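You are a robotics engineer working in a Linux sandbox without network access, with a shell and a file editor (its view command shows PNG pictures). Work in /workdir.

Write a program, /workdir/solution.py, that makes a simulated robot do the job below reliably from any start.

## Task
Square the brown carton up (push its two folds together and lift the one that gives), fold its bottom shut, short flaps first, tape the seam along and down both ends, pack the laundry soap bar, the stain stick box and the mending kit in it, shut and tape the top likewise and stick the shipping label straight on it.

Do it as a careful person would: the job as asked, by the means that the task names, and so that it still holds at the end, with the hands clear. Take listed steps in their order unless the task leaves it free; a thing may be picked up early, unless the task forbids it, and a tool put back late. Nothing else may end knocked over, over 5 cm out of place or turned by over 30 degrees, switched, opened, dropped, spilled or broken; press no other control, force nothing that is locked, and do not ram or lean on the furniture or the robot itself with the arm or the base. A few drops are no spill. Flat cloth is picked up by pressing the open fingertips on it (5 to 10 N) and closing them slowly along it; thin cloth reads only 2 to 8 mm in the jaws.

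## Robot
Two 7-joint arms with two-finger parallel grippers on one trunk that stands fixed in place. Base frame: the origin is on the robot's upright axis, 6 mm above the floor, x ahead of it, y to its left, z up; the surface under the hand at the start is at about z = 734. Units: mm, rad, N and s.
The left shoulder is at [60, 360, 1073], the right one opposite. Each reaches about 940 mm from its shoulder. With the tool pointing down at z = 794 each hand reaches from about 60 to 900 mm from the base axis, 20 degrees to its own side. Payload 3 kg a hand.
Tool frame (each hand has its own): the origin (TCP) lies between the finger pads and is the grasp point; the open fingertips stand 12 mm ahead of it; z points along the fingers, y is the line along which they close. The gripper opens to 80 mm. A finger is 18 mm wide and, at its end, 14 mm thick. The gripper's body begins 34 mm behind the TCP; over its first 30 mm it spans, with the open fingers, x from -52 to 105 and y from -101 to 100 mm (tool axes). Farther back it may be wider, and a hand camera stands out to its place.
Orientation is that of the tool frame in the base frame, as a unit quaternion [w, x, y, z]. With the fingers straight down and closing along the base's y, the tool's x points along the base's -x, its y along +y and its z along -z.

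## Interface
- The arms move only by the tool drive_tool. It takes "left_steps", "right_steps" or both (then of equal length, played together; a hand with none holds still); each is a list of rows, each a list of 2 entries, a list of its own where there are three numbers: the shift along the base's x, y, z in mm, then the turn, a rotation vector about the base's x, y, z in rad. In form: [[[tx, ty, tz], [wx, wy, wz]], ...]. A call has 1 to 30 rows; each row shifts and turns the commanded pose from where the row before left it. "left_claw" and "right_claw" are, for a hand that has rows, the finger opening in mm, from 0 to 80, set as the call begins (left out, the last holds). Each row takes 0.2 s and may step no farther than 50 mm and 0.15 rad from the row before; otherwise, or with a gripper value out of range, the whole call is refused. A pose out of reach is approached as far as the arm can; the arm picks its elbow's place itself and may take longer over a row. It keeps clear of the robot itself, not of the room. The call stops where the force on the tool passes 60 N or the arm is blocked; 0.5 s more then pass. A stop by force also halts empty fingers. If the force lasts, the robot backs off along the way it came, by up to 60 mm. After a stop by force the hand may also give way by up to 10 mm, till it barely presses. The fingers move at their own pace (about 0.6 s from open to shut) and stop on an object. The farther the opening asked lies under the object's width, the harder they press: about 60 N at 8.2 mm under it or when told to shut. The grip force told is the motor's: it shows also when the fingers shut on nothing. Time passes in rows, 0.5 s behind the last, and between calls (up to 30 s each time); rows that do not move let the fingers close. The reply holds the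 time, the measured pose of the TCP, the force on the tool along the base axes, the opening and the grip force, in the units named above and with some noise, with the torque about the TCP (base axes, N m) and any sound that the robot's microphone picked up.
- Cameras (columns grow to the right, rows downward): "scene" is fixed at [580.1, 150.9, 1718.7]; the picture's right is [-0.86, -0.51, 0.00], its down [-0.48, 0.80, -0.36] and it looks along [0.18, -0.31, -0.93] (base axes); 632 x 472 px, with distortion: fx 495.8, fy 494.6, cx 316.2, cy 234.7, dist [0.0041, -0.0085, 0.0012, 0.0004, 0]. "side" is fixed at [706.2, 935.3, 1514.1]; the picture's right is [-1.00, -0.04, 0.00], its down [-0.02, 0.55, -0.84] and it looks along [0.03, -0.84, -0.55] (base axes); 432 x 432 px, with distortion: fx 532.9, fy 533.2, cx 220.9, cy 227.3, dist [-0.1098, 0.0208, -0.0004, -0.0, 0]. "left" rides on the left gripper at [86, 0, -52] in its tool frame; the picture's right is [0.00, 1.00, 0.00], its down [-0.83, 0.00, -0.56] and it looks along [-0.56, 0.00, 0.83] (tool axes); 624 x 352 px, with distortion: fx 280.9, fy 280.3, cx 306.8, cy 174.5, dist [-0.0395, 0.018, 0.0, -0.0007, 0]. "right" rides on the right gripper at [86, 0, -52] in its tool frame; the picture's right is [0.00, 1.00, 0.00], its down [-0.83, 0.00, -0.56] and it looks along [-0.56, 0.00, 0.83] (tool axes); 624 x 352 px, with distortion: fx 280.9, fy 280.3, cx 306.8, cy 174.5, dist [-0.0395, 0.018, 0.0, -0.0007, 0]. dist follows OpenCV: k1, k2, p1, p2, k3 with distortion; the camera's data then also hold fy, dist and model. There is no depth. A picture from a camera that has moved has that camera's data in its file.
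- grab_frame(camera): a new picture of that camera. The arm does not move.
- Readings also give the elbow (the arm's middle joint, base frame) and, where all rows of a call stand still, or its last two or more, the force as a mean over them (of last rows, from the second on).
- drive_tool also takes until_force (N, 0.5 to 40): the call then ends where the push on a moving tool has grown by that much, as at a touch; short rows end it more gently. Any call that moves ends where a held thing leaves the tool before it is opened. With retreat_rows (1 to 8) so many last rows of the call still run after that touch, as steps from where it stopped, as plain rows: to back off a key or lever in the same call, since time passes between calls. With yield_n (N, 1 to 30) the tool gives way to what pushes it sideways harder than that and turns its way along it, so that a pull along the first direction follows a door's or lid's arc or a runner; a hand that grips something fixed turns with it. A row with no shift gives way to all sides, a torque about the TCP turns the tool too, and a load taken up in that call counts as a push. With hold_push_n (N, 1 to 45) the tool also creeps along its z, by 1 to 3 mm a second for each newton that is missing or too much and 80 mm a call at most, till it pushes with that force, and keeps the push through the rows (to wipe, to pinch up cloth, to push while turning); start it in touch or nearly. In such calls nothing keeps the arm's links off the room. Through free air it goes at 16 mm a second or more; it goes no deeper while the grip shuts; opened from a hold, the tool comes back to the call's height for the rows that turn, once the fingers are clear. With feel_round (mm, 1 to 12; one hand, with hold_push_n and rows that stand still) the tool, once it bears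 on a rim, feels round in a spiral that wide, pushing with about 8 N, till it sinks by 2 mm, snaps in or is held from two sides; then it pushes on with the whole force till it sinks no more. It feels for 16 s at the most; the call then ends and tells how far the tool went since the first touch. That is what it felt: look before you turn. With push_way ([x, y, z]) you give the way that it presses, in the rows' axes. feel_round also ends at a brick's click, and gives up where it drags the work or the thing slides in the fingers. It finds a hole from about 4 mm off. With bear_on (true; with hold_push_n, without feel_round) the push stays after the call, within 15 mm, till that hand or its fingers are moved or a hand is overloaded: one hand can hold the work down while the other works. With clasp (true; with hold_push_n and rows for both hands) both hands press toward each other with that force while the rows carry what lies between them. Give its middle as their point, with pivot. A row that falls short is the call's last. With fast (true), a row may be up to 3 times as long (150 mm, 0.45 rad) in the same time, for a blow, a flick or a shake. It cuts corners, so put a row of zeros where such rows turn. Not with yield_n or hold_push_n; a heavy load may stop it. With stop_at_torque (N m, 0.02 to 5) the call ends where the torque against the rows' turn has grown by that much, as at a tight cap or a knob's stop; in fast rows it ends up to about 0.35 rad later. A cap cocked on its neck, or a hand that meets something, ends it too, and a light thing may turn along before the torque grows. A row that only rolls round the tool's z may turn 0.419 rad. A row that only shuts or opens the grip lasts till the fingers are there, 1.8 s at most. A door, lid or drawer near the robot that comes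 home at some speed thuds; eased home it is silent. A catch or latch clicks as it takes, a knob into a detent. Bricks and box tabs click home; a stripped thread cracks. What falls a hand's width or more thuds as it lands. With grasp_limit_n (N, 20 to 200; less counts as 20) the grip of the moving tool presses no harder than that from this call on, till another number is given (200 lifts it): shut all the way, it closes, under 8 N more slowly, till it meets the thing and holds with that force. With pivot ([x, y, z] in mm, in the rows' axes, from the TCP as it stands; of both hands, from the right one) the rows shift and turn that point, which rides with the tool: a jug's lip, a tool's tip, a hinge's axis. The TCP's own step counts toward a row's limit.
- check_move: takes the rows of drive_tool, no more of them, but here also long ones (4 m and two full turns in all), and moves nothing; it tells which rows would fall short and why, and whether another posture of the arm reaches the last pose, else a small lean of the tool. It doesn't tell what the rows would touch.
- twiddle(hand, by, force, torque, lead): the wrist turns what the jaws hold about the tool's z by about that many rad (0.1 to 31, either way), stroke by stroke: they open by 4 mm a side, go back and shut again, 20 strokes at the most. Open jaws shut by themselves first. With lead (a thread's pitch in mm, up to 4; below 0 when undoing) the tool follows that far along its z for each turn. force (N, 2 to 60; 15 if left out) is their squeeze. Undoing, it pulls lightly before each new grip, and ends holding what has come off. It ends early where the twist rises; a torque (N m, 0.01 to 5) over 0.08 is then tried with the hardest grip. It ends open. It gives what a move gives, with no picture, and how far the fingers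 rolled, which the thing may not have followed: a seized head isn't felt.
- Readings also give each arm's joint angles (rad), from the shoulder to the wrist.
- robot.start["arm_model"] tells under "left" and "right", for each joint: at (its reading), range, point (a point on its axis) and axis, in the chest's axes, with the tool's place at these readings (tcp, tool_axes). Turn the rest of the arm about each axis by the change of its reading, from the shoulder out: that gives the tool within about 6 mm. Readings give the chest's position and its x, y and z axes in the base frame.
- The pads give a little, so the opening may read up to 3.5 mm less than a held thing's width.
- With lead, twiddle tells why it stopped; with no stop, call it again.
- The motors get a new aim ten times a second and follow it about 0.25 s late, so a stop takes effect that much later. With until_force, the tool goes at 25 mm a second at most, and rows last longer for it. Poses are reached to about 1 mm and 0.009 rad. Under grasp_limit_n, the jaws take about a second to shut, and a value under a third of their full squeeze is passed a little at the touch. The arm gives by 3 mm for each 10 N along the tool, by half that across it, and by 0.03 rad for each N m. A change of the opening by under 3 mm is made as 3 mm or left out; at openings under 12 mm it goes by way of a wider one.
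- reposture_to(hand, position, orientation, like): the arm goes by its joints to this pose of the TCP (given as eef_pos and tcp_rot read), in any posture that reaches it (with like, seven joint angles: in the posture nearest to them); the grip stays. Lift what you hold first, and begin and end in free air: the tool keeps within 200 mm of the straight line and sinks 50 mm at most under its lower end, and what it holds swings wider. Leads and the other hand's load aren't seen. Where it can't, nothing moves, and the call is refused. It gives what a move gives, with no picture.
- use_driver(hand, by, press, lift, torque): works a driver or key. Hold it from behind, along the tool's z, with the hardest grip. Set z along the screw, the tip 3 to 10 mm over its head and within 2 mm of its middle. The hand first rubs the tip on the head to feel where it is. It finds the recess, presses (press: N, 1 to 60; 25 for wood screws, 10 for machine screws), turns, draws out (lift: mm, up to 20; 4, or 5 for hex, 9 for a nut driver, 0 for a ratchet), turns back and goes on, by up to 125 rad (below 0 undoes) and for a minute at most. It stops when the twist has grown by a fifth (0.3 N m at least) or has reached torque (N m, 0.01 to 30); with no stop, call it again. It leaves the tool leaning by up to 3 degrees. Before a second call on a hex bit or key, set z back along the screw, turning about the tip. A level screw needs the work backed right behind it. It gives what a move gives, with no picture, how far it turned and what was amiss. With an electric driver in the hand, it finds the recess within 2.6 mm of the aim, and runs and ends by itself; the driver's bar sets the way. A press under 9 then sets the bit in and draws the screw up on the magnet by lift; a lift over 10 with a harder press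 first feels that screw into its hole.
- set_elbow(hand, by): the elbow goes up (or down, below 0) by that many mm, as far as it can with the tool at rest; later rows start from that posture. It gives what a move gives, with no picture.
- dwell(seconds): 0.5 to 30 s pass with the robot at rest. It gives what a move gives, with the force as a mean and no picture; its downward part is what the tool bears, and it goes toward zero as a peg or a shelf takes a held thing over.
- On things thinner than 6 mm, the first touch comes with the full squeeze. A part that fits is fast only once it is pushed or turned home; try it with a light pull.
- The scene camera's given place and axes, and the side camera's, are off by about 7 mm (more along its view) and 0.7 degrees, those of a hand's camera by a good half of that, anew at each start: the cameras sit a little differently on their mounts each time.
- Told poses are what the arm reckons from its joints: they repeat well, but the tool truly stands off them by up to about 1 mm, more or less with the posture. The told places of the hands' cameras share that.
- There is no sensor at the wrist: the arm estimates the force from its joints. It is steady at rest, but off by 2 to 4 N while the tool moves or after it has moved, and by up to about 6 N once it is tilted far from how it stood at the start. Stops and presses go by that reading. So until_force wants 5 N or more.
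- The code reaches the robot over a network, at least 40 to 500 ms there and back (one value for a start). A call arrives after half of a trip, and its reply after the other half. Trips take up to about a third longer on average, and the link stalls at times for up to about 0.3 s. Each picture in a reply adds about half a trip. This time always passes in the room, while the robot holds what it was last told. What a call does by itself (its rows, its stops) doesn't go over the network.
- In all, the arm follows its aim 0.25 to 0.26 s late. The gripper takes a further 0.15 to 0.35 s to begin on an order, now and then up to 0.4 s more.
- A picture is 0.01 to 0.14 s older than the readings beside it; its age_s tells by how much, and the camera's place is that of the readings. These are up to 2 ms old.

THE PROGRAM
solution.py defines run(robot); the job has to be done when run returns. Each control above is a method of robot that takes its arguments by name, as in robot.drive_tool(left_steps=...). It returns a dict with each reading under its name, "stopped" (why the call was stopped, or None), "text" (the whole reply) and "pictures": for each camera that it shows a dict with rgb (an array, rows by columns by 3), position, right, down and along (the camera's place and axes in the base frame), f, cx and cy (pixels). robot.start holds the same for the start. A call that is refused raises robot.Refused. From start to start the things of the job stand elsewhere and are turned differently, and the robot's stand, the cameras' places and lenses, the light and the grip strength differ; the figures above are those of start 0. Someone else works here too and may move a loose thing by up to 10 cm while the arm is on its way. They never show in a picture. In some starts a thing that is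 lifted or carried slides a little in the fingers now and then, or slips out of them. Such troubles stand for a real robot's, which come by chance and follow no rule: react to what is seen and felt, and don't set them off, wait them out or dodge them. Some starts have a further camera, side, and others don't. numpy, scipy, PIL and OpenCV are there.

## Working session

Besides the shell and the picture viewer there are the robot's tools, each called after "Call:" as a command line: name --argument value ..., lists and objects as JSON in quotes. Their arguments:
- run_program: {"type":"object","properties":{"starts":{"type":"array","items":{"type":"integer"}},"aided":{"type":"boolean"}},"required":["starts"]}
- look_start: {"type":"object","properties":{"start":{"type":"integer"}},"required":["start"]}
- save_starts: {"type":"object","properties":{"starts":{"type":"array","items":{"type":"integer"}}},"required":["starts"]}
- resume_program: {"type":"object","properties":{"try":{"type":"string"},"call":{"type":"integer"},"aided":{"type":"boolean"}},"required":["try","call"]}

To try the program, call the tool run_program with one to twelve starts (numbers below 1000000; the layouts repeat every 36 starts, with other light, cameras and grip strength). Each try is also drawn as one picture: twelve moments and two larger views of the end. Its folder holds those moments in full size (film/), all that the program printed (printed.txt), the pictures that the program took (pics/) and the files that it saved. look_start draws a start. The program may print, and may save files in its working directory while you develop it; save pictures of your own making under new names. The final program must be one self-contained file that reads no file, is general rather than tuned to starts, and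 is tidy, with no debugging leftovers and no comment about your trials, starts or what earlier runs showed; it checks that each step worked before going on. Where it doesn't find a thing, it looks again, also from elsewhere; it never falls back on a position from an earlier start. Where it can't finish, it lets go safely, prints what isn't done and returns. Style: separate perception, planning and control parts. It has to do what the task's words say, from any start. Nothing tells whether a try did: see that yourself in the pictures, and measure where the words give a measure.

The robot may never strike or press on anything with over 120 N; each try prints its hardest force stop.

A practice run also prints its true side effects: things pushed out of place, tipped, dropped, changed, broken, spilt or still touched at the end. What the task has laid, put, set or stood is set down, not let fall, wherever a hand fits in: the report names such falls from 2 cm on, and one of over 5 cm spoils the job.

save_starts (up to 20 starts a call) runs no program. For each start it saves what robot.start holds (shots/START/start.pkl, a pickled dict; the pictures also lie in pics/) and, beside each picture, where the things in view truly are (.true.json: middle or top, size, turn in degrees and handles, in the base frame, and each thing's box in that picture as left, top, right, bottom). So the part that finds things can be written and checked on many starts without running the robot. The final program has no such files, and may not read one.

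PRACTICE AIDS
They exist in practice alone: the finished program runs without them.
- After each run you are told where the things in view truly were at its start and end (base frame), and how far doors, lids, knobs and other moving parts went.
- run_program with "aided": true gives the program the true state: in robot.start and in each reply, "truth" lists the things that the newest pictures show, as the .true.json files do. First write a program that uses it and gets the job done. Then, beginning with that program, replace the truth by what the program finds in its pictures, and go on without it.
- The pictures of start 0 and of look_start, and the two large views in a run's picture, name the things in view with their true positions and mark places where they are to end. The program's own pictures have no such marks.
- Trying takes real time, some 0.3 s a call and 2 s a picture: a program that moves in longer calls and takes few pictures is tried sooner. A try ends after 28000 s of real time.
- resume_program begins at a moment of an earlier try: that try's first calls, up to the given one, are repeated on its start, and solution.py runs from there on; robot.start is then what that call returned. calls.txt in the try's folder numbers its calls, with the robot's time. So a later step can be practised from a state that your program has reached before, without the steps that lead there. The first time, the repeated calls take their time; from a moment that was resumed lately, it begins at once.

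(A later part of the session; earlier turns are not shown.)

```bash
cd /workdir && grep "GUN\|FAIL\|!!\|toppling\|gun_flipping\|dragging_gun\|Error" $(./last)/log.txt | cut -c1-170
```

```text
GUN dropped 0.5 ([794.0, -224.0, 772.0], 10.0, 176) | est [ 693. -432.  774.] [0. 0. 1.]
GUN sought ([794.0, -224.0, 772.0], 10.0, 176) | est [ 794. -223.  770.] [ 0.1  0.  -1. ]
     gun_flipping -> None 
     dragging_gun -> 643.4,-372.2,9.6 
     gun_flipping -> (675.0,-480.0,-40.0 -1 0) 
GUN freed ([684.0, -496.0, 773.0], -41.0, 0) | est [ 682. -494.  774.] [0. 0. 1.]
GUN home ([659.0, -476.0, 773.0], 14.0, 0) | est [ 655. -476.  774.] [0. 0. 1.]
GUN dropped 0.7 ([784.0, -272.0, 794.0], -90.0, 90) | est [ 752. -363.  774.] [0. 0. 1.]
GUN sought ([784.0, -272.0, 794.0], -90.0, 90) | est [ 784. -271.  793.] [ 0.4 -0.9  0. ]
     toppling -> (845.5,-311.3,90.0 761.5,-310.5,90.0) 
     toppling -> (841.4,-311.3,90.0 757.4,-310.5,90.0) 
     toppling -> (842.6,-314.3,93.6 758.6,-313.4,93.6) 
     toppling -> (845.5,-315.5,90.0 761.5,-314.6,90.0) 
     toppling -> (848.4,-314.3,86.4 764.4,-313.4,86.4) 
     toppling -> (849.6,-311.3,90.0 765.6,-310.5,90.0) 
     toppling -> (848.4,-308.4,93.6 764.4,-307.6,93.6) 
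     toppling -> (845.5,-307.2,90.0 761.5,-306.4,90.0) 
     toppling -> (842.6,-308.4,86.4 758.6,-307.6,86.4) 
     toppling -> (837.8,-311.3,90.0 753.8,-310.5,90.0) 
     toppling -> (840.1,-316.8,104.6 756.1,-316.0,104.6) 
     toppling -> (845.5,-319.1,90.0 761.5,-318.2,90.0) 
     toppling -> (851.0,-316.8,75.4 767.0,-316.0,75.4) 
     toppling -> (853.2,-311.3,90.0 769.2,-310.5,90.0) 
     toppling -> (851.0,-305.9,104.6 767.0,-305.1,104.6) 
     toppling -> (845.5,-303.6,90.0 761.5,-302.8,90.0) 
     toppling -> (840.1,-305.9,75.4 756.1,-305.1,75.4) 
     toppling -> (845.5,-311.3,120.0 761.5,-310.5,120.0) 
     toppling -> (841.4,-311.3,117.0 757.4,-310.5,117.0) 
     toppling -> (842.6,-314.3,121.7 758.6,-313.4,121.7) 
     toppling -> (845.5,-315.5,123.2 761.5,-314.6,123.2) 
     toppling -> (848.4,-314.3,118.1 764.4,-313.4,118.1) 
     toppling -> (849.6,-311.3,117.0 765.6,-310.5,117.0) 
     toppling -> (848.4,-308.4,121.7 764.4,-307.6,121.7) 
     toppling -> (845.5,-307.2,123.2 761.5,-306.4,123.2) 
     toppling -> (842.6,-308.4,118.1 758.6,-307.6,118.1) 
     toppling -> (837.8,-311.3,108.7 753.8,-310.5,108.7) 
     toppling -> (840.1,-316.8,126.1 756.1,-316.0,126.1) 
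     toppling -> (845.5,-319.1,134.5 761.5,-318.2,134.5) 
     toppling -> (851.0,-316.8,110.5 767.0,-316.0,110.5) 
     toppling -> (853.2,-311.3,108.7 769.2,-310.5,108.7) 
     toppling -> (851.0,-305.9,126.1 767.0,-305.1,126.1) 
     toppling -> (845.5,-303.6,134.5 761.5,-302.8,134.5) 
     toppling -> (840.1,-305.9,110.5 756.1,-305.1,110.5) 
     toppling -> (845.5,-311.3,150.0 761.5,-310.5,150.0) 
     toppling -> (841.4,-311.3,146.8 757.4,-310.5,146.8) 
     toppling -> (842.6,-314.3,148.3 758.6,-313.4,148.3) 
     toppling -> (845.5,-315.5,153.0 761.5,-314.6,153.0) 
     toppling -> (848.4,-314.3,151.9 764.4,-313.4,151.9) 
     toppling -> (849.6,-311.3,146.8 765.6,-310.5,146.8) 
     toppling -> (848.4,-308.4,148.3 764.4,-307.6,148.3) 
     toppling -> (845.5,-307.2,153.0 761.5,-306.4,153.0) 
     toppling -> (842.6,-308.4,151.9 758.6,-307.6,151.9) 
     toppling -> (837.8,-311.3,135.5 753.8,-310.5,135.5) 
     toppling -> (840.1,-316.8,143.9 756.1,-316.0,143.9) 
     toppling -> (845.5,-319.1,161.3 761.5,-318.2,161.3) 
     toppling -> (851.0,-316.8,159.5 767.0,-316.0,159.5) 
     toppling -> (853.2,-311.3,135.5 769.2,-310.5,135.5) 
     toppling -> (851.0,-305.9,143.9 767.0,-305.1,143.9) 
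     toppling -> (845.5,-303.6,161.3 761.5,-302.8,161.3) 
     toppling -> (840.1,-305.9,159.5 756.1,-305.1,159.5) 
     toppling -> (845.5,-311.3,-180.0 761.5,-310.5,-180.0) 
     toppling -> (841.4,-311.3,180.0 757.4,-310.5,180.0) 
     toppling -> (842.6,-314.3,176.4 758.6,-313.4,176.4) 
     toppling -> (845.5,-315.5,180.0 761.5,-314.6,180.0) 
     toppling -> (848.4,-314.3,-176.4 764.4,-313.4,-176.4) 
     toppling -> (849.6,-311.3,-180.0 765.6,-310.5,-180.0) 
     toppling -> (848.4,-308.4,176.4 764.4,-307.6,176.4) 
     toppling -> (845.5,-307.2,180.0 761.5,-306.4,180.0) 
     toppling -> (842.6,-308.4,-176.4 758.6,-307.6,-176.4) 
     toppling -> (837.8,-311.3,180.0 753.8,-310.5,180.0) 
     toppling -> (840.1,-316.8,165.4 756.1,-316.0,165.4) 
     toppling -> (845.5,-319.1,180.0 761.5,-318.2,180.0) 
     toppling -> (851.0,-316.8,-165.4 767.0,-316.0,-165.4) 
     toppling -> (853.2,-311.3,-180.0 769.2,-310.5,-180.0) 
     toppling -> (851.0,-305.9,165.4 767.0,-305.1,165.4) 
     toppling -> (845.5,-303.6,180.0 761.5,-302.8,180.0) 
     toppling -> (840.1,-305.9,-165.4 756.1,-305.1,-165.4) 
     toppling -> (845.5,-311.3,-150.0 761.5,-310.5,-150.0) 
     toppling -> (841.4,-311.3,-146.8 757.4,-310.5,-146.8) 
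     toppling -> (842.6,-314.3,-151.9 758.6,-313.4,-151.9) 
     toppling -> (845.5,-315.5,-153.0 761.5,-314.6,-153.0) 
     toppling -> (848.4,-314.3,-148.3 764.4,-313.4,-148.3) 
     toppling -> (849.6,-311.3,-146.8 765.6,-310.5,-146.8) 
     toppling -> (848.4,-308.4,-151.9 764.4,-307.6,-151.9) 
     toppling -> (845.5,-307.2,-153.0 761.5,-306.4,-153.0) 
     toppling -> (842.6,-308.4,-148.3 758.6,-307.6,-148.3) 
     toppling -> (837.8,-311.3,-135.5 753.8,-310.5,-135.5) 
     toppling -> (840.1,-316.8,-159.5 756.1,-316.0,-159.5) 
     toppling -> (845.5,-319.1,-161.3 761.5,-318.2,-161.3) 
     toppling -> (851.0,-316.8,-143.9 767.0,-316.0,-143.9) 
     toppling -> (853.2,-311.3,-135.5 769.2,-310.5,-135.5) 
     toppling -> (851.0,-305.9,-159.5 767.0,-305.1,-159.5) 
     toppling -> (845.5,-303.6,-161.3 761.5,-302.8,-161.3) 
     toppling -> (840.1,-305.9,-143.9 756.1,-305.1,-143.9) 
     toppling -> (845.5,-311.3,-120.0 761.5,-310.5,-120.0) 
     toppling -> (841.4,-311.3,-117.0 757.4,-310.5,-117.0) 
     toppling -> (842.6,-314.3,-118.1 758.6,-313.4,-118.1) 
     toppling -> (845.5,-315.5,-123.2 761.5,-314.6,-123.2) 
     toppling -> (848.4,-314.3,-121.7 764.4,-313.4,-121.7) 
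     toppling -> (849.6,-311.3,-117.0 765.6,-310.5,-117.0) 
     toppling -> (848.4,-308.4,-118.1 764.4,-307.6,-118.1) 
     toppling -> (845.5,-307.2,-123.2 761.5,-306.4,-123.2) 
     toppling -> (842.6,-308.4,-121.7 758.6,-307.6,-121.7) 
     toppling -> (837.8,-311.3,-108.7 753.8,-310.5,-108.7) 
     toppling -> (840.1,-316.8,-110.5 756.1,-316.0,-110.5) 
     toppling -> (845.5,-319.1,-134.5 761.5,-318.2,-134.5) 
     toppling -> (851.0,-316.8,-126.1 767.0,-316.0,-126.1) 
     toppling -> (853.2,-311.3,-108.7 769.2,-310.5,-108.7) 
     toppling -> (851.0,-305.9,-110.5 767.0,-305.1,-110.5) 
     toppling -> (845.5,-303.6,-134.5 761.5,-302.8,-134.5) 
     toppling -> (840.1,-305.9,-126.1 756.1,-305.1,-126.1) 
     toppling -> (845.5,-311.3,-90.0 761.5,-310.5,-90.0) 
     toppling -> (841.4,-311.3,-90.0 757.4,-310.5,-90.0) 
     toppling -> (842.6,-314.3,-86.4 758.6,-313.4,-86.4) 
     toppling -> (845.5,-315.5,-90.0 761.5,-314.6,-90.0) 
     toppling -> (848.4,-314.3,-93.6 764.4,-313.4,-93.6) 
     toppling -> (849.6,-311.3,-90.0 765.6,-310.5,-90.0) 
     toppling -> (848.4,-308.4,-86.4 764.4,-307.6,-86.4) 
     toppling -> (845.5,-307.2,-90.0 761.5,-306.4,-90.0) 
     toppling -> (842.6,-308.4,-93.6 758.6,-307.6,-93.6) 
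     toppling -> (837.8,-311.3,-90.0 753.8,-310.5,-90.0) 
     toppling -> (840.1,-316.8,-75.4 756.1,-316.0,-75.4) 
     toppling -> (845.5,-319.1,-90.0 761.5,-318.2,-90.0) 
     toppling -> (851.0,-316.8,-104.6 767.0,-316.0,-104.6) 
     toppling -> (853.2,-311.3,-90.0 769.2,-310.5,-90.0) 
     toppling -> (851.0,-305.9,-75.4 767.0,-305.1,-75.4) 
     toppling -> (845.5,-303.6,-90.0 761.5,-302.8,-90.0) 
     toppling -> (840.1,-305.9,-104.6 756.1,-305.1,-104.6) 
     toppling -> (845.5,-311.3,90.0 761.5,-310.5,90.0) 
     toppling -> (841.4,-311.3,90.0 757.4,-310.5,90.0) 
     toppling -> (842.6,-314.3,93.6 758.6,-313.4,93.6) 
     toppling -> (845.5,-315.5,90.0 761.5,-314.6,90.0) 
     toppling -> (848.4,-314.3,86.4 764.4,-313.4,86.4) 
     toppling -> (849.6,-311.3,90.0 765.6,-310.5,90.0) 
     toppling -> (848.4,-308.4,93.6 764.4,-307.6,93.6) 
     toppling -> (845.5,-307.2,90.0 761.5,-306.4,90.0) 
     toppling -> (842.6,-308.4,86.4 758.6,-307.6,86.4) 
     toppling -> (837.8,-311.3,90.0 753.8,-310.5,90.0) 
     toppling -> (840.1,-316.8,104.6 756.1,-316.0,104.6) 
     toppling -> (845.5,-319.1,90.0 761.5,-318.2,90.0) 
     toppling -> (851.0,-316.8,75.4 767.0,-316.0,75.4) 
     toppling -> (853.2,-311.3,90.0 769.2,-310.5,90.0) 
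     toppling -> (851.0,-305.9,104.6 767.0,-305.1,104.6) 
     toppling -> (845.5,-303.6,90.0 761.5,-302.8,90.0) 
     toppling -> (840.1,-305.9,75.4 756.1,-305.1,75.4) 
     toppling -> (845.5,-311.3,120.0 761.5,-310.5,120.0) 
     toppling -> (841.4,-311.3,117.0 757.4,-310.5,117.0) 
     toppling -> (842.6,-314.3,121.7 758.6,-313.4,121.7) 
     toppling -> (845.5,-315.5,123.2 761.5,-314.6,123.2) 
     toppling -> (848.4,-314.3,118.1 764.4,-313.4,118.1) 
     toppling -> (849.6,-311.3,117.0 765.6,-310.5,117.0) 
     toppling -> (848.4,-308.4,121.7 764.4,-307.6,121.7) 
     toppling -> (845.5,-307.2,123.2 761.5,-306.4,123.2) 
     toppling -> (842.6,-308.4,118.1 758.6,-307.6,118.1) 
     toppling -> (837.8,-311.3,108.7 753.8,-310.5,108.7) 
     toppling -> (840.1,-316.8,126.1 756.1,-316.0,126.1) 
     toppling -> (845.5,-319.1,134.5 761.5,-318.2,134.5) 
     toppling -> (851.0,-316.8,110.5 767.0,-316.0,110.5) 
     toppling -> (853.2,-311.3,108.7 769.2,-310.5,108.7) 
     toppling -> (851.0,-305.9,126.1 767.0,-305.1,126.1) 
     toppling -> (845.5,-303.6,134.5 761.5,-302.8,134.5) 
     toppling -> (840.1,-305.9,110.5 756.1,-305.1,110.5) 
     toppling -> (845.5,-311.3,150.0 761.5,-310.5,150.0) 
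     toppling -> (841.4,-311.3,146.8 757.4,-310.5,146.8) 
     toppling -> (842.6,-314.3,148.3 758.6,-313.4,148.3) 
     toppling -> (845.5,-315.5,153.0 761.5,-314.6,153.0) 
     toppling -> (848.4,-314.3,151.9 764.4,-313.4,151.9) 
     toppling -> (849.6,-311.3,146.8 765.6,-310.5,146.8) 
     toppling -> (848.4,-308.4,148.3 764.4,-307.6,148.3) 
     toppling -> (845.5,-307.2,153.0 761.5,-306.4,153.0) 
     toppling -> (842.6,-308.4,151.9 758.6,-307.6,151.9) 
     toppling -> (837.8,-311.3,135.5 753.8,-310.5,135.5) 
     toppling -> (840.1,-316.8,143.9 756.1,-316.0,143.9) 
     toppling -> (845.5,-319.1,161.3 761.5,-318.2,161.3) 
     toppling -> (851.0,-316.8,159.5 767.0,-316.0,159.5) 
     toppling -> (853.2,-311.3,135.5 769.2,-310.5,135.5) 
     toppling -> (851.0,-305.9,143.9 767.0,-305.1,143.9) 
     toppling -> (845.5,-303.6,161.3 761.5,-302.8,161.3) 
     toppling -> (840.1,-305.9,159.5 756.1,-305.1,159.5) 
     toppling -> (845.5,-311.3,-180.0 761.5,-310.5,-180.0) 
     toppling -> (841.4,-311.3,180.0 757.4,-310.5,180.0) 
     toppling -> (842.6,-314.3,176.4 758.6,-313.4,176.4) 
     toppling -> (845.5,-315.5,180.0 761.5,-314.6,180.0) 
     toppling -> (848.4,-314.3,-176.4 764.4,-313.4,-176.4) 
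     toppling -> (849.6,-311.3,-180.0 765.6,-310.5,-180.0) 
     toppling -> (848.4,-308.4,176.4 764.4,-307.6,176.4) 
     toppling -> (845.5,-307.2,180.0 761.5,-306.4,180.0) 
     toppling -> (842.6,-308.4,-176.4 758.6,-307.6,-176.4) 
     toppling -> (837.8,-311.3,180.0 753.8,-310.5,180.0) 
     toppling -> (840.1,-316.8,165.4 756.1,-316.0,165.4) 
     toppling -> (845.5,-319.1,180.0 761.5,-318.2,180.0) 
     toppling -> (851.0,-316.8,-165.4 767.0,-316.0,-165.4) 
     toppling -> (853.2,-311.3,-180.0 769.2,-310.5,-180.0) 
     toppling -> (851.0,-305.9,165.4 767.0,-305.1,165.4) 
     toppling -> (845.5,-303.6,180.0 761.5,-302.8,180.0) 
     toppling -> (840.1,-305.9,-165.4 756.1,-305.1,-165.4) 
     toppling -> (845.5,-311.3,-150.0 761.5,-310.5,-150.0) 
     toppling -> (841.4,-311.3,-146.8 757.4,-310.5,-146.8) 
     toppling -> (842.6,-314.3,-151.9 758.6,-313.4,-151.9) 
     toppling -> (845.5,-315.5,-153.0 761.5,-314.6,-153.0) 
     toppling -> (848.4,-314.3,-148.3 764.4,-313.4,-148.3) 
     toppling -> (849.6,-311.3,-146.8 765.6,-310.5,-146.8) 
     toppling -> (848.4,-308.4,-151.9 764.4,-307.6,-151.9) 
     toppling -> (845.5,-307.2,-153.0 761.5,-306.4,-153.0) 
     toppling -> (842.6,-308.4,-148.3 758.6,-307.6,-148.3) 
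     toppling -> (837.8,-311.3,-135.5 753.8,-310.5,-135.5) 
     toppling -> (840.1,-316.8,-159.5 756.1,-316.0,-159.5) 
     toppling -> (845.5,-319.1,-161.3 761.5,-318.2,-161.3) 
     toppling -> (851.0,-316.8,-143.9 767.0,-316.0,-143.9) 
     toppling -> (853.2,-311.3,-135.5 769.2,-310.5,-135.5) 
     toppling -> (851.0,-305.9,-159.5 767.0,-305.1,-159.5) 
     toppling -> (845.5,-303.6,-161.3 761.5,-302.8,-161.3) 
     toppling -> (840.1,-305.9,-143.9 756.1,-305.1,-143.9) 
     toppling -> (845.5,-311.3,-120.0 761.5,-310.5,-120.0) 
     toppling -> (841.4,-311.3,-117.0 757.4,-310.5,-117.0) 
     toppling -> (842.6,-314.3,-118.1 758.6,-313.4,-118.1) 
     toppling -> (845.5,-315.5,-123.2 761.5,-314.6,-123.2) 
     toppling -> (848.4,-314.3,-121.7 764.4,-313.4,-121.7) 
     toppling -> (849.6,-311.3,-117.0 765.6,-310.5,-117.0) 
     toppling -> (848.4,-308.4,-118.1 764.4,-307.6,-118.1) 
     toppling -> (845.5,-307.2,-123.2 761.5,-306.4,-123.2) 
     toppling -> (842.6,-308.4,-121.7 758.6,-307.6,-121.7) 
     toppling -> (837.8,-311.3,-108.7 753.8,-310.5,-108.7) 
     toppling -> (840.1,-316.8,-110.5 756.1,-316.0,-110.5) 
     toppling -> (845.5,-319.1,-134.5 761.5,-318.2,-134.5) 
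     toppling -> (851.0,-316.8,-126.1 767.0,-316.0,-126.1) 
     toppling -> (853.2,-311.3,-108.7 769.2,-310.5,-108.7) 
     toppling -> (851.0,-305.9,-110.5 767.0,-305.1,-110.5) 
     toppling -> (845.5,-303.6,-134.5 761.5,-302.8,-134.5) 
     toppling -> (840.1,-305.9,-126.1 756.1,-305.1,-126.1) 
     toppling -> (845.5,-311.3,-90.0 761.5,-310.5,-90.0) 
     toppling -> (841.4,-311.3,-90.0 757.4,-310.5,-90.0) 
     toppling -> (842.6,-314.3,-86.4 758.6,-313.4,-86.4) 
     toppling -> (845.5,-315.5,-90.0 761.5,-314.6,-90.0) 
     toppling -> (848.4,-314.3,-93.6 764.4,-313.4,-93.6) 
     toppling -> (849.6,-311.3,-90.0 765.6,-310.5,-90.0) 
     toppling -> (848.4,-308.4,-86.4 764.4,-307.6,-86.4) 
     toppling -> (845.5,-307.2,-90.0 761.5,-306.4,-90.0) 
     toppling -> (842.6,-308.4,-93.6 758.6,-307.6,-93.6) 
     toppling -> (837.8,-311.3,-90.0 753.8,-310.5,-90.0) 
     toppling -> (840.1,-316.8,-75.4 756.1,-316.0,-75.4) 
     toppling -> (845.5,-319.1,-90.0 761.5,-318.2,-90.0) 
     toppling -> (851.0,-316.8,-104.6 767.0,-316.0,-104.6) 
     toppling -> (853.2,-311.3,-90.0 769.2,-310.5,-90.0) 
     toppling -> (851.0,-305.9,-75.4 767.0,-305.1,-75.4) 
     toppling -> (845.5,-303.6,-90.0 761.5,-302.8,-90.0) 
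     toppling -> (840.1,-305.9,-104.6 756.1,-305.1,-104.6) 
     toppling -> (721.5,-310.1,90.0 805.5,-311.0,90.0) 
     toppling -> (717.4,-310.1,90.0 801.4,-311.0,90.0) 
     toppling -> (718.6,-313.0,93.6 802.6,-313.9,93.6) 
     toppling -> (721.5,-314.2,90.0 805.5,-315.1,90.0) 
     toppling -> (724.4,-313.0,86.4 808.4,-313.9,86.4) 
     toppling -> (725.6,-310.1,90.0 809.6,-311.0,90.0) 
     toppling -> (724.4,-307.2,93.6 808.4,-308.0,93.6) 
     toppling -> (721.5,-306.0,90.0 805.5,-306.8,90.0) 
     toppling -> (718.6,-307.2,86.4 802.6,-308.0,86.4) 
     toppling -> (713.8,-310.1,90.0 797.8,-311.0,90.0) 
     toppling -> (716.1,-315.6,104.6 800.1,-316.4,104.6) 
     toppling -> (721.5,-317.8,90.0 805.5,-318.7,90.0) 
     toppling -> (727.0,-315.6,75.4 811.0,-316.4,75.4) 
     toppling -> (729.2,-310.1,90.0 813.2,-311.0,90.0) 
     toppling -> (727.0,-304.7,104.6 811.0,-305.5,104.6) 
     toppling -> (721.5,-302.4,90.0 805.5,-303.2,90.0) 
     toppling -> (716.1,-304.7,75.4 800.1,-305.5,75.4) 
     toppling -> (721.5,-310.1,120.0 805.5,-311.0,120.0) 
     toppling -> (717.4,-310.1,117.0 801.4,-311.0,117.0) 
     toppling -> (718.6,-313.0,121.7 802.6,-313.9,121.7) 
     toppling -> (721.5,-314.2,123.2 805.5,-315.1,123.2) 
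     toppling -> (724.4,-313.0,118.1 808.4,-313.9,118.1) 
     toppling -> (725.6,-310.1,117.0 809.6,-311.0,117.0) 
     toppling -> (724.4,-307.2,121.7 808.4,-308.0,121.7) 
     toppling -> (721.5,-306.0,123.2 805.5,-306.8,123.2) 
     toppling -> (718.6,-307.2,118.1 802.6,-308.0,118.1) 
     toppling -> (713.8,-310.1,108.7 797.8,-311.0,108.7) 
     toppling -> (716.1,-315.6,126.1 800.1,-316.4,126.1) 
     toppling -> (721.5,-317.8,134.5 805.5,-318.7,134.5) 
     toppling -> (727.0,-315.6,110.5 811.0,-316.4,110.5) 
     toppling -> (729.2,-310.1,108.7 813.2,-311.0,108.7) 
     toppling -> (727.0,-304.7,126.1 811.0,-305.5,126.1) 
     toppling -> (721.5,-302.4,134.5 805.5,-303.2,134.5) 
     toppling -> (716.1,-304.7,110.5 800.1,-305.5,110.5) 
     toppling -> (721.5,-310.1,150.0 805.5,-311.0,150.0) 
     toppling -> (717.4,-310.1,146.8 801.4,-311.0,146.8) 
     toppling -> (718.6,-313.0,148.3 802.6,-313.9,148.3) 
     toppling -> (721.5,-314.2,153.0 805.5,-315.1,153.0) 
     toppling -> (724.4,-313.0,151.9 808.4,-313.9,151.9) 
     toppling -> (725.6,-310.1,146.8 809.6,-311.0,146.8) 
     toppling -> (724.4,-307.2,148.3 808.4,-308.0,148.3) 
     toppling -> (721.5,-306.0,153.0 805.5,-306.8,153.0) 
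     toppling -> (718.6,-307.2,151.9 802.6,-308.0,151.9) 
     toppling -> (713.8,-310.1,135.5 797.8,-311.0,135.5) 
     toppling -> (716.1,-315.6,143.9 800.1,-316.4,143.9) 
     toppling -> (721.5,-317.8,161.3 805.5,-318.7,161.3) 
     toppling -> (727.0,-315.6,159.5 811.0,-316.4,159.5) 
     toppling -> (729.2,-310.1,135.5 813.2,-311.0,135.5) 
     toppling -> (727.0,-304.7,143.9 811.0,-305.5,143.9) 
     toppling -> (721.5,-302.4,161.3 805.5,-303.2,161.3) 
     toppling -> (716.1,-304.7,159.5 800.1,-305.5,159.5) 
     toppling -> (721.5,-310.1,-180.0 805.5,-311.0,-180.0) 
     toppling -> (717.4,-310.1,180.0 801.4,-311.0,180.0) 
     toppling -> (718.6,-313.0,176.4 802.6,-313.9,176.4) 
     toppling -> (721.5,-314.2,180.0 805.5,-315.1,180.0) 
     toppling -> (724.4,-313.0,-176.4 808.4,-313.9,-176.4) 
     toppling -> (725.6,-310.1,-180.0 809.6,-311.0,-180.0) 
     toppling -> (724.4,-307.2,176.4 808.4,-308.0,176.4) 
     toppling -> (721.5,-306.0,180.0 805.5,-306.8,180.0) 
     toppling -> (718.6,-307.2,-176.4 802.6,-308.0,-176.4) 
     toppling -> (713.8,-310.1,180.0 797.8,-311.0,180.0) 
     toppling -> (716.1,-315.6,165.4 800.1,-316.4,165.4) 
     toppling -> (721.5,-317.8,180.0 805.5,-318.7,180.0) 
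     toppling -> (727.0,-315.6,-165.4 811.0,-316.4,-165.4) 
     toppling -> (729.2,-310.1,-180.0 813.2,-311.0,-180.0) 
     toppling -> (727.0,-304.7,165.4 811.0,-305.5,165.4) 
     toppling -> (721.5,-302.4,180.0 805.5,-303.2,180.0) 
     toppling -> (716.1,-304.7,-165.4 800.1,-305.5,-165.4) 
     toppling -> (721.5,-310.1,-150.0 805.5,-311.0,-150.0) 
     toppling -> (717.4,-310.1,-146.8 801.4,-311.0,-146.8) 
     toppling -> (718.6,-313.0,-151.9 802.6,-313.9,-151.9) 
     toppling -> (721.5,-314.2,-153.0 805.5,-315.1,-153.0) 
     toppling -> (724.4,-313.0,-148.3 808.4,-313.9,-148.3) 
     toppling -> (725.6,-310.1,-146.8 809.6,-311.0,-146.8) 
     toppling -> (724.4,-307.2,-151.9 808.4,-308.0,-151.9) 
     toppling -> (721.5,-306.0,-153.0 805.5,-306.8,-153.0) 
     toppling -> (718.6,-307.2,-148.3 802.6,-308.0,-148.3) 
     toppling -> (713.8,-310.1,-135.5 797.8,-311.0,-135.5) 
     toppling -> (716.1,-315.6,-159.5 800.1,-316.4,-159.5) 
     toppling -> (721.5,-317.8,-161.3 805.5,-318.7,-161.3) 
     toppling -> (727.0,-315.6,-143.9 811.0,-316.4,-143.9) 
     toppling -> (729.2,-310.1,-135.5 813.2,-311.0,-135.5) 
     toppling -> (727.0,-304.7,-159.5 811.0,-305.5,-159.5) 
     toppling -> (721.5,-302.4,-161.3 805.5,-303.2,-161.3) 
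     toppling -> (716.1,-304.7,-143.9 800.1,-305.5,-143.9) 
     toppling -> (721.5,-310.1,-120.0 805.5,-311.0,-120.0) 
     toppling -> (717.4,-310.1,-117.0 801.4,-311.0,-117.0) 
     toppling -> (718.6,-313.0,-118.1 802.6,-313.9,-118.1) 
     toppling -> (721.5,-314.2,-123.2 805.5,-315.1,-123.2) 
     toppling -> (724.4,-313.0,-121.7 808.4,-313.9,-121.7) 
     toppling -> (725.6,-310.1,-117.0 809.6,-311.0,-117.0) 
     toppling -> (724.4,-307.2,-118.1 808.4,-308.0,-118.1) 
     toppling -> (721.5,-306.0,-123.2 805.5,-306.8,-123.2) 
     toppling -> (718.6,-307.2,-121.7 802.6,-308.0,-121.7) 
     toppling -> (713.8,-310.1,-108.7 797.8,-311.0,-108.7) 
     toppling -> (716.1,-315.6,-110.5 800.1,-316.4,-110.5) 
     toppling -> (721.5,-317.8,-134.5 805.5,-318.7,-134.5) 
     toppling -> (727.0,-315.6,-126.1 811.0,-316.4,-126.1) 
     toppling -> (729.2,-310.1,-108.7 813.2,-311.0,-108.7) 
     toppling -> (727.0,-304.7,-110.5 811.0,-305.5,-110.5) 
     toppling -> (721.5,-302.4,-134.5 805.5,-303.2,-134.5) 
     toppling -> (716.1,-304.7,-126.1 800.1,-305.5,-126.1) 
     toppling -> (721.5,-310.1,-90.0 805.5,-311.0,-90.0) 
     toppling -> (717.4,-310.1,-90.0 801.4,-311.0,-90.0) 
     toppling -> (718.6,-313.0,-86.4 802.6,-313.9,-86.4) 
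     toppling -> (721.5,-314.2,-90.0 805.5,-315.1,-90.0) 
     toppling -> (724.4,-313.0,-93.6 808.4,-313.9,-93.6) 
     toppling -> (725.6,-310.1,-90.0 809.6,-311.0,-90.0) 
     toppling -> (724.4,-307.2,-86.4 808.4,-308.0,-86.4) 
     toppling -> (721.5,-306.0,-90.0 805.5,-306.8,-90.0) 
     toppling -> (718.6,-307.2,-93.6 802.6,-308.0,-93.6) 
     toppling -> (713.8,-310.1,-90.0 797.8,-311.0,-90.0) 
     toppling -> (716.1,-315.6,-75.4 800.1,-316.4,-75.4) 
     toppling -> (721.5,-317.8,-90.0 805.5,-318.7,-90.0) 
     toppling -> (727.0,-315.6,-104.6 811.0,-316.4,-104.6) 
     toppling -> (729.2,-310.1,-90.0 813.2,-311.0,-90.0) 
     toppling -> (727.0,-304.7,-75.4 811.0,-305.5,-75.4) 
     toppling -> (721.5,-302.4,-90.0 805.5,-303.2,-90.0) 
     toppling -> (716.1,-304.7,-104.6 800.1,-305.5,-104.6) 
     toppling -> (721.5,-310.1,90.0 805.5,-311.0,90.0) 
     toppling -> (717.4,-310.1,90.0 801.4,-311.0,90.0) 
     toppling -> (718.6,-313.0,93.6 802.6,-313.9,93.6) 
     toppling -> (721.5,-314.2,90.0 805.5,-315.1,90.0) 
     toppling -> (724.4,-313.0,86.4 808.4,-313.9,86.4) 
     toppling -> (725.6,-310.1,90.0 809.6,-311.0,90.0) 
     toppling -> (724.4,-307.2,93.6 808.4,-308.0,93.6) 
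     toppling -> (721.5,-306.0,90.0 805.5,-306.8,90.0) 
     toppling -> (718.6,-307.2,86.4 802.6,-308.0,86.4) 
     toppling -> (713.8,-310.1,90.0 797.8,-311.0,90.0) 
     toppling -> (716.1,-315.6,104.6 800.1,-316.4,104.6) 
     toppling -> (721.5,-317.8,90.0 805.5,-318.7,90.0) 
     toppling -> (727.0,-315.6,75.4 811.0,-316.4,75.4) 
     toppling -> (729.2,-310.1,90.0 813.2,-311.0,90.0) 
     toppling -> (727.0,-304.7,104.6 811.0,-305.5,104.6) 
     toppling -> (721.5,-302.4,90.0 805.5,-303.2,90.0) 
     toppling -> (716.1,-304.7,75.4 800.1,-305.5,75.4) 
     toppling -> (721.5,-310.1,120.0 805.5,-311.0,120.0) 
     toppling -> (717.4,-310.1,117.0 801.4,-311.0,117.0) 
     toppling -> (718.6,-313.0,121.7 802.6,-313.9,121.7) 
     toppling -> (721.5,-314.2,123.2 805.5,-315.1,123.2) 
     toppling -> (724.4,-313.0,118.1 808.4,-313.9,118.1) 
     toppling -> (725.6,-310.1,117.0 809.6,-311.0,117.0) 
     toppling -> (724.4,-307.2,121.7 808.4,-308.0,121.7) 
     toppling -> (721.5,-306.0,123.2 805.5,-306.8,123.2) 
     toppling -> (718.6,-307.2,118.1 802.6,-308.0,118.1) 
     toppling -> (713.8,-310.1,108.7 797.8,-311.0,108.7) 
     toppling -> (716.1,-315.6,126.1 800.1,-316.4,126.1) 
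     toppling -> (721.5,-317.8,134.5 805.5,-318.7,134.5) 
     toppling -> (727.0,-315.6,110.5 811.0,-316.4,110.5) 
     toppling -> (729.2,-310.1,108.7 813.2,-311.0,108.7) 
     toppling -> (727.0,-304.7,126.1 811.0,-305.5,126.1) 
     toppling -> (721.5,-302.4,134.5 805.5,-303.2,134.5) 
     toppling -> (716.1,-304.7,110.5 800.1,-305.5,110.5) 
     toppling -> (721.5,-310.1,150.0 805.5,-311.0,150.0) 
     toppling -> (717.4,-310.1,146.8 801.4,-311.0,146.8) 
     toppling -> (718.6,-313.0,148.3 802.6,-313.9,148.3) 
     toppling -> (721.5,-314.2,153.0 805.5,-315.1,153.0) 
     toppling -> (724.4,-313.0,151.9 808.4,-313.9,151.9) 
     toppling -> (725.6,-310.1,146.8 809.6,-311.0,146.8) 
     toppling -> (724.4,-307.2,148.3 808.4,-308.0,148.3) 
     toppling -> (721.5,-306.0,153.0 805.5,-306.8,153.0) 
     toppling -> (718.6,-307.2,151.9 802.6,-308.0,151.9) 
     toppling -> (713.8,-310.1,135.5 797.8,-311.0,135.5) 
     toppling -> (716.1,-315.6,143.9 800.1,-316.4,143.9) 
     toppling -> (721.5,-317.8,161.3 805.5,-318.7,161.3) 
     toppling -> (727.0,-315.6,159.5 811.0,-316.4,159.5) 
     toppling -> (729.2,-310.1,135.5 813.2,-311.0,135.5) 
     toppling -> (727.0,-304.7,143.9 811.0,-305.5,143.9) 
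     toppling -> (721.5,-302.4,161.3 805.5,-303.2,161.3) 
     toppling -> (716.1,-304.7,159.5 800.1,-305.5,159.5) 
     toppling -> (721.5,-310.1,-180.0 805.5,-311.0,-180.0) 
     toppling -> (717.4,-310.1,180.0 801.4,-311.0,180.0) 
     toppling -> (718.6,-313.0,176.4 802.6,-313.9,176.4) 
     toppling -> (721.5,-314.2,180.0 805.5,-315.1,180.0) 
     toppling -> (724.4,-313.0,-176.4 808.4,-313.9,-176.4) 
     toppling -> (725.6,-310.1,-180.0 809.6,-311.0,-180.0) 
     toppling -> (724.4,-307.2,176.4 808.4,-308.0,176.4) 
     toppling -> (721.5,-306.0,180.0 805.5,-306.8,180.0) 
     toppling -> (718.6,-307.2,-176.4 802.6,-308.0,-176.4) 
     toppling -> (713.8,-310.1,180.0 797.8,-311.0,180.0) 
     toppling -> (716.1,-315.6,165.4 800.1,-316.4,165.4) 
     toppling -> (721.5,-317.8,180.0 805.5,-318.7,180.0) 
     toppling -> (727.0,-315.6,-165.4 811.0,-316.4,-165.4) 
     toppling -> (729.2,-310.1,-180.0 813.2,-311.0,-180.0) 
     toppling -> (727.0,-304.7,165.4 811.0,-305.5,165.4) 
     toppling -> (721.5,-302.4,180.0 805.5,-303.2,180.0) 
     toppling -> (716.1,-304.7,-165.4 800.1,-305.5,-165.4) 
     toppling -> (721.5,-310.1,-150.0 805.5,-311.0,-150.0) 
     toppling -> (717.4,-310.1,-146.8 801.4,-311.0,-146.8) 
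     toppling -> (718.6,-313.0,-151.9 802.6,-313.9,-151.9) 
     toppling -> (721.5,-314.2,-153.0 805.5,-315.1,-153.0) 
     toppling -> (724.4,-313.0,-148.3 808.4,-313.9,-148.3) 
     toppling -> (725.6,-310.1,-146.8 809.6,-311.0,-146.8) 
     toppling -> (724.4,-307.2,-151.9 808.4,-308.0,-151.9) 
     toppling -> (721.5,-306.0,-153.0 805.5,-306.8,-153.0) 
     toppling -> (718.6,-307.2,-148.3 802.6,-308.0,-148.3) 
     toppling -> (713.8,-310.1,-135.5 797.8,-311.0,-135.5) 
     toppling -> (716.1,-315.6,-159.5 800.1,-316.4,-159.5) 
     toppling -> (721.5,-317.8,-161.3 805.5,-318.7,-161.3) 
     toppling -> (727.0,-315.6,-143.9 811.0,-316.4,-143.9) 
     toppling -> (729.2,-310.1,-135.5 813.2,-311.0,-135.5) 
     toppling -> (727.0,-304.7,-159.5 811.0,-305.5,-159.5) 
     toppling -> (721.5,-302.4,-161.3 805.5,-303.2,-161.3) 
     toppling -> (716.1,-304.7,-143.9 800.1,-305.5,-143.9) 
     toppling -> (721.5,-310.1,-120.0 805.5,-311.0,-120.0) 
     toppling -> (717.4,-310.1,-117.0 801.4,-311.0,-117.0) 
     toppling -> (718.6,-313.0,-118.1 802.6,-313.9,-118.1) 
     toppling -> (721.5,-314.2,-123.2 805.5,-315.1,-123.2) 
     toppling -> (724.4,-313.0,-121.7 808.4,-313.9,-121.7) 
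     toppling -> (725.6,-310.1,-117.0 809.6,-311.0,-117.0) 
     toppling -> (724.4,-307.2,-118.1 808.4,-308.0,-118.1) 
     toppling -> (721.5,-306.0,-123.2 805.5,-306.8,-123.2) 
     toppling -> (718.6,-307.2,-121.7 802.6,-308.0,-121.7) 
     toppling -> (713.8,-310.1,-108.7 797.8,-311.0,-108.7) 
     toppling -> (716.1,-315.6,-110.5 800.1,-316.4,-110.5) 
     toppling -> (721.5,-317.8,-134.5 805.5,-318.7,-134.5) 
     toppling -> (727.0,-315.6,-126.1 811.0,-316.4,-126.1) 
     toppling -> (729.2,-310.1,-108.7 813.2,-311.0,-108.7) 
     toppling -> (727.0,-304.7,-110.5 811.0,-305.5,-110.5) 
     toppling -> (721.5,-302.4,-134.5 805.5,-303.2,-134.5) 
     toppling -> (716.1,-304.7,-126.1 800.1,-305.5,-126.1) 
     toppling -> (721.5,-310.1,-90.0 805.5,-311.0,-90.0) 
     toppling -> (717.4,-310.1,-90.0 801.4,-311.0,-90.0) 
     toppling -> (718.6,-313.0,-86.4 802.6,-313.9,-86.4) 
     toppling -> (721.5,-314.2,-90.0 805.5,-315.1,-90.0) 
     toppling -> (724.4,-313.0,-93.6 808.4,-313.9,-93.6) 
     toppling -> (725.6,-310.1,-90.0 809.6,-311.0,-90.0) 
     toppling -> (724.4,-307.2,-86.4 808.4,-308.0,-86.4) 
     toppling -> (721.5,-306.0,-90.0 805.5,-306.8,-90.0) 
     toppling -> (718.6,-307.2,-93.6 802.6,-308.0,-93.6) 
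     toppling -> (713.8,-310.1,-90.0 797.8,-311.0,-90.0) 
     toppling -> (716.1,-315.6,-75.4 800.1,-316.4,-75.4) 
     toppling -> (721.5,-317.8,-90.0 805.5,-318.7,-90.0) 
     toppling -> (727.0,-315.6,-104.6 811.0,-316.4,-104.6) 
     toppling -> (729.2,-310.1,-90.0 813.2,-311.0,-90.0) 
     toppling -> (727.0,-304.7,-75.4 811.0,-305.5,-75.4) 
     toppling -> (721.5,-302.4,-90.0 805.5,-303.2,-90.0) 
     toppling -> (716.1,-304.7,-104.6 800.1,-305.5,-104.6) 
     dragging_gun -> 655.1,-315.1,-165.7 
GUN freed ([655.0, -301.0, 773.0], -148.0, 0) | est [ 656. -301.  774.] [0. 0. 1.]
GUN home ([658.0, -476.0, 773.0], 14.0, 0) | est [ 655. -476.  774.] [0. 0. 1.]
  !! FellShort a hand fell short of its goal
FAILED step 5 call 284: FellShort a hand fell short of its goal
```

```bash
cd /workdir && cat dev/trace.txt && wc -l src/*.py
```

```text
find track calibrate fit_tube fit_standing making_room standing_up flipping taping_place packing_place good_grip labelling _touch_table
short_flap_angle


tape_cover smoothing

held_label laid_label steadying_beside
find_fallen toppling gun_flipping dragging_gun
   118 src/00_head.py
   540 src/10_vision.py
   212 src/20_poses.py
   621 src/25_plan.py
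   352 src/30_control.py
   552 src/40_job.py
  2395 total
```

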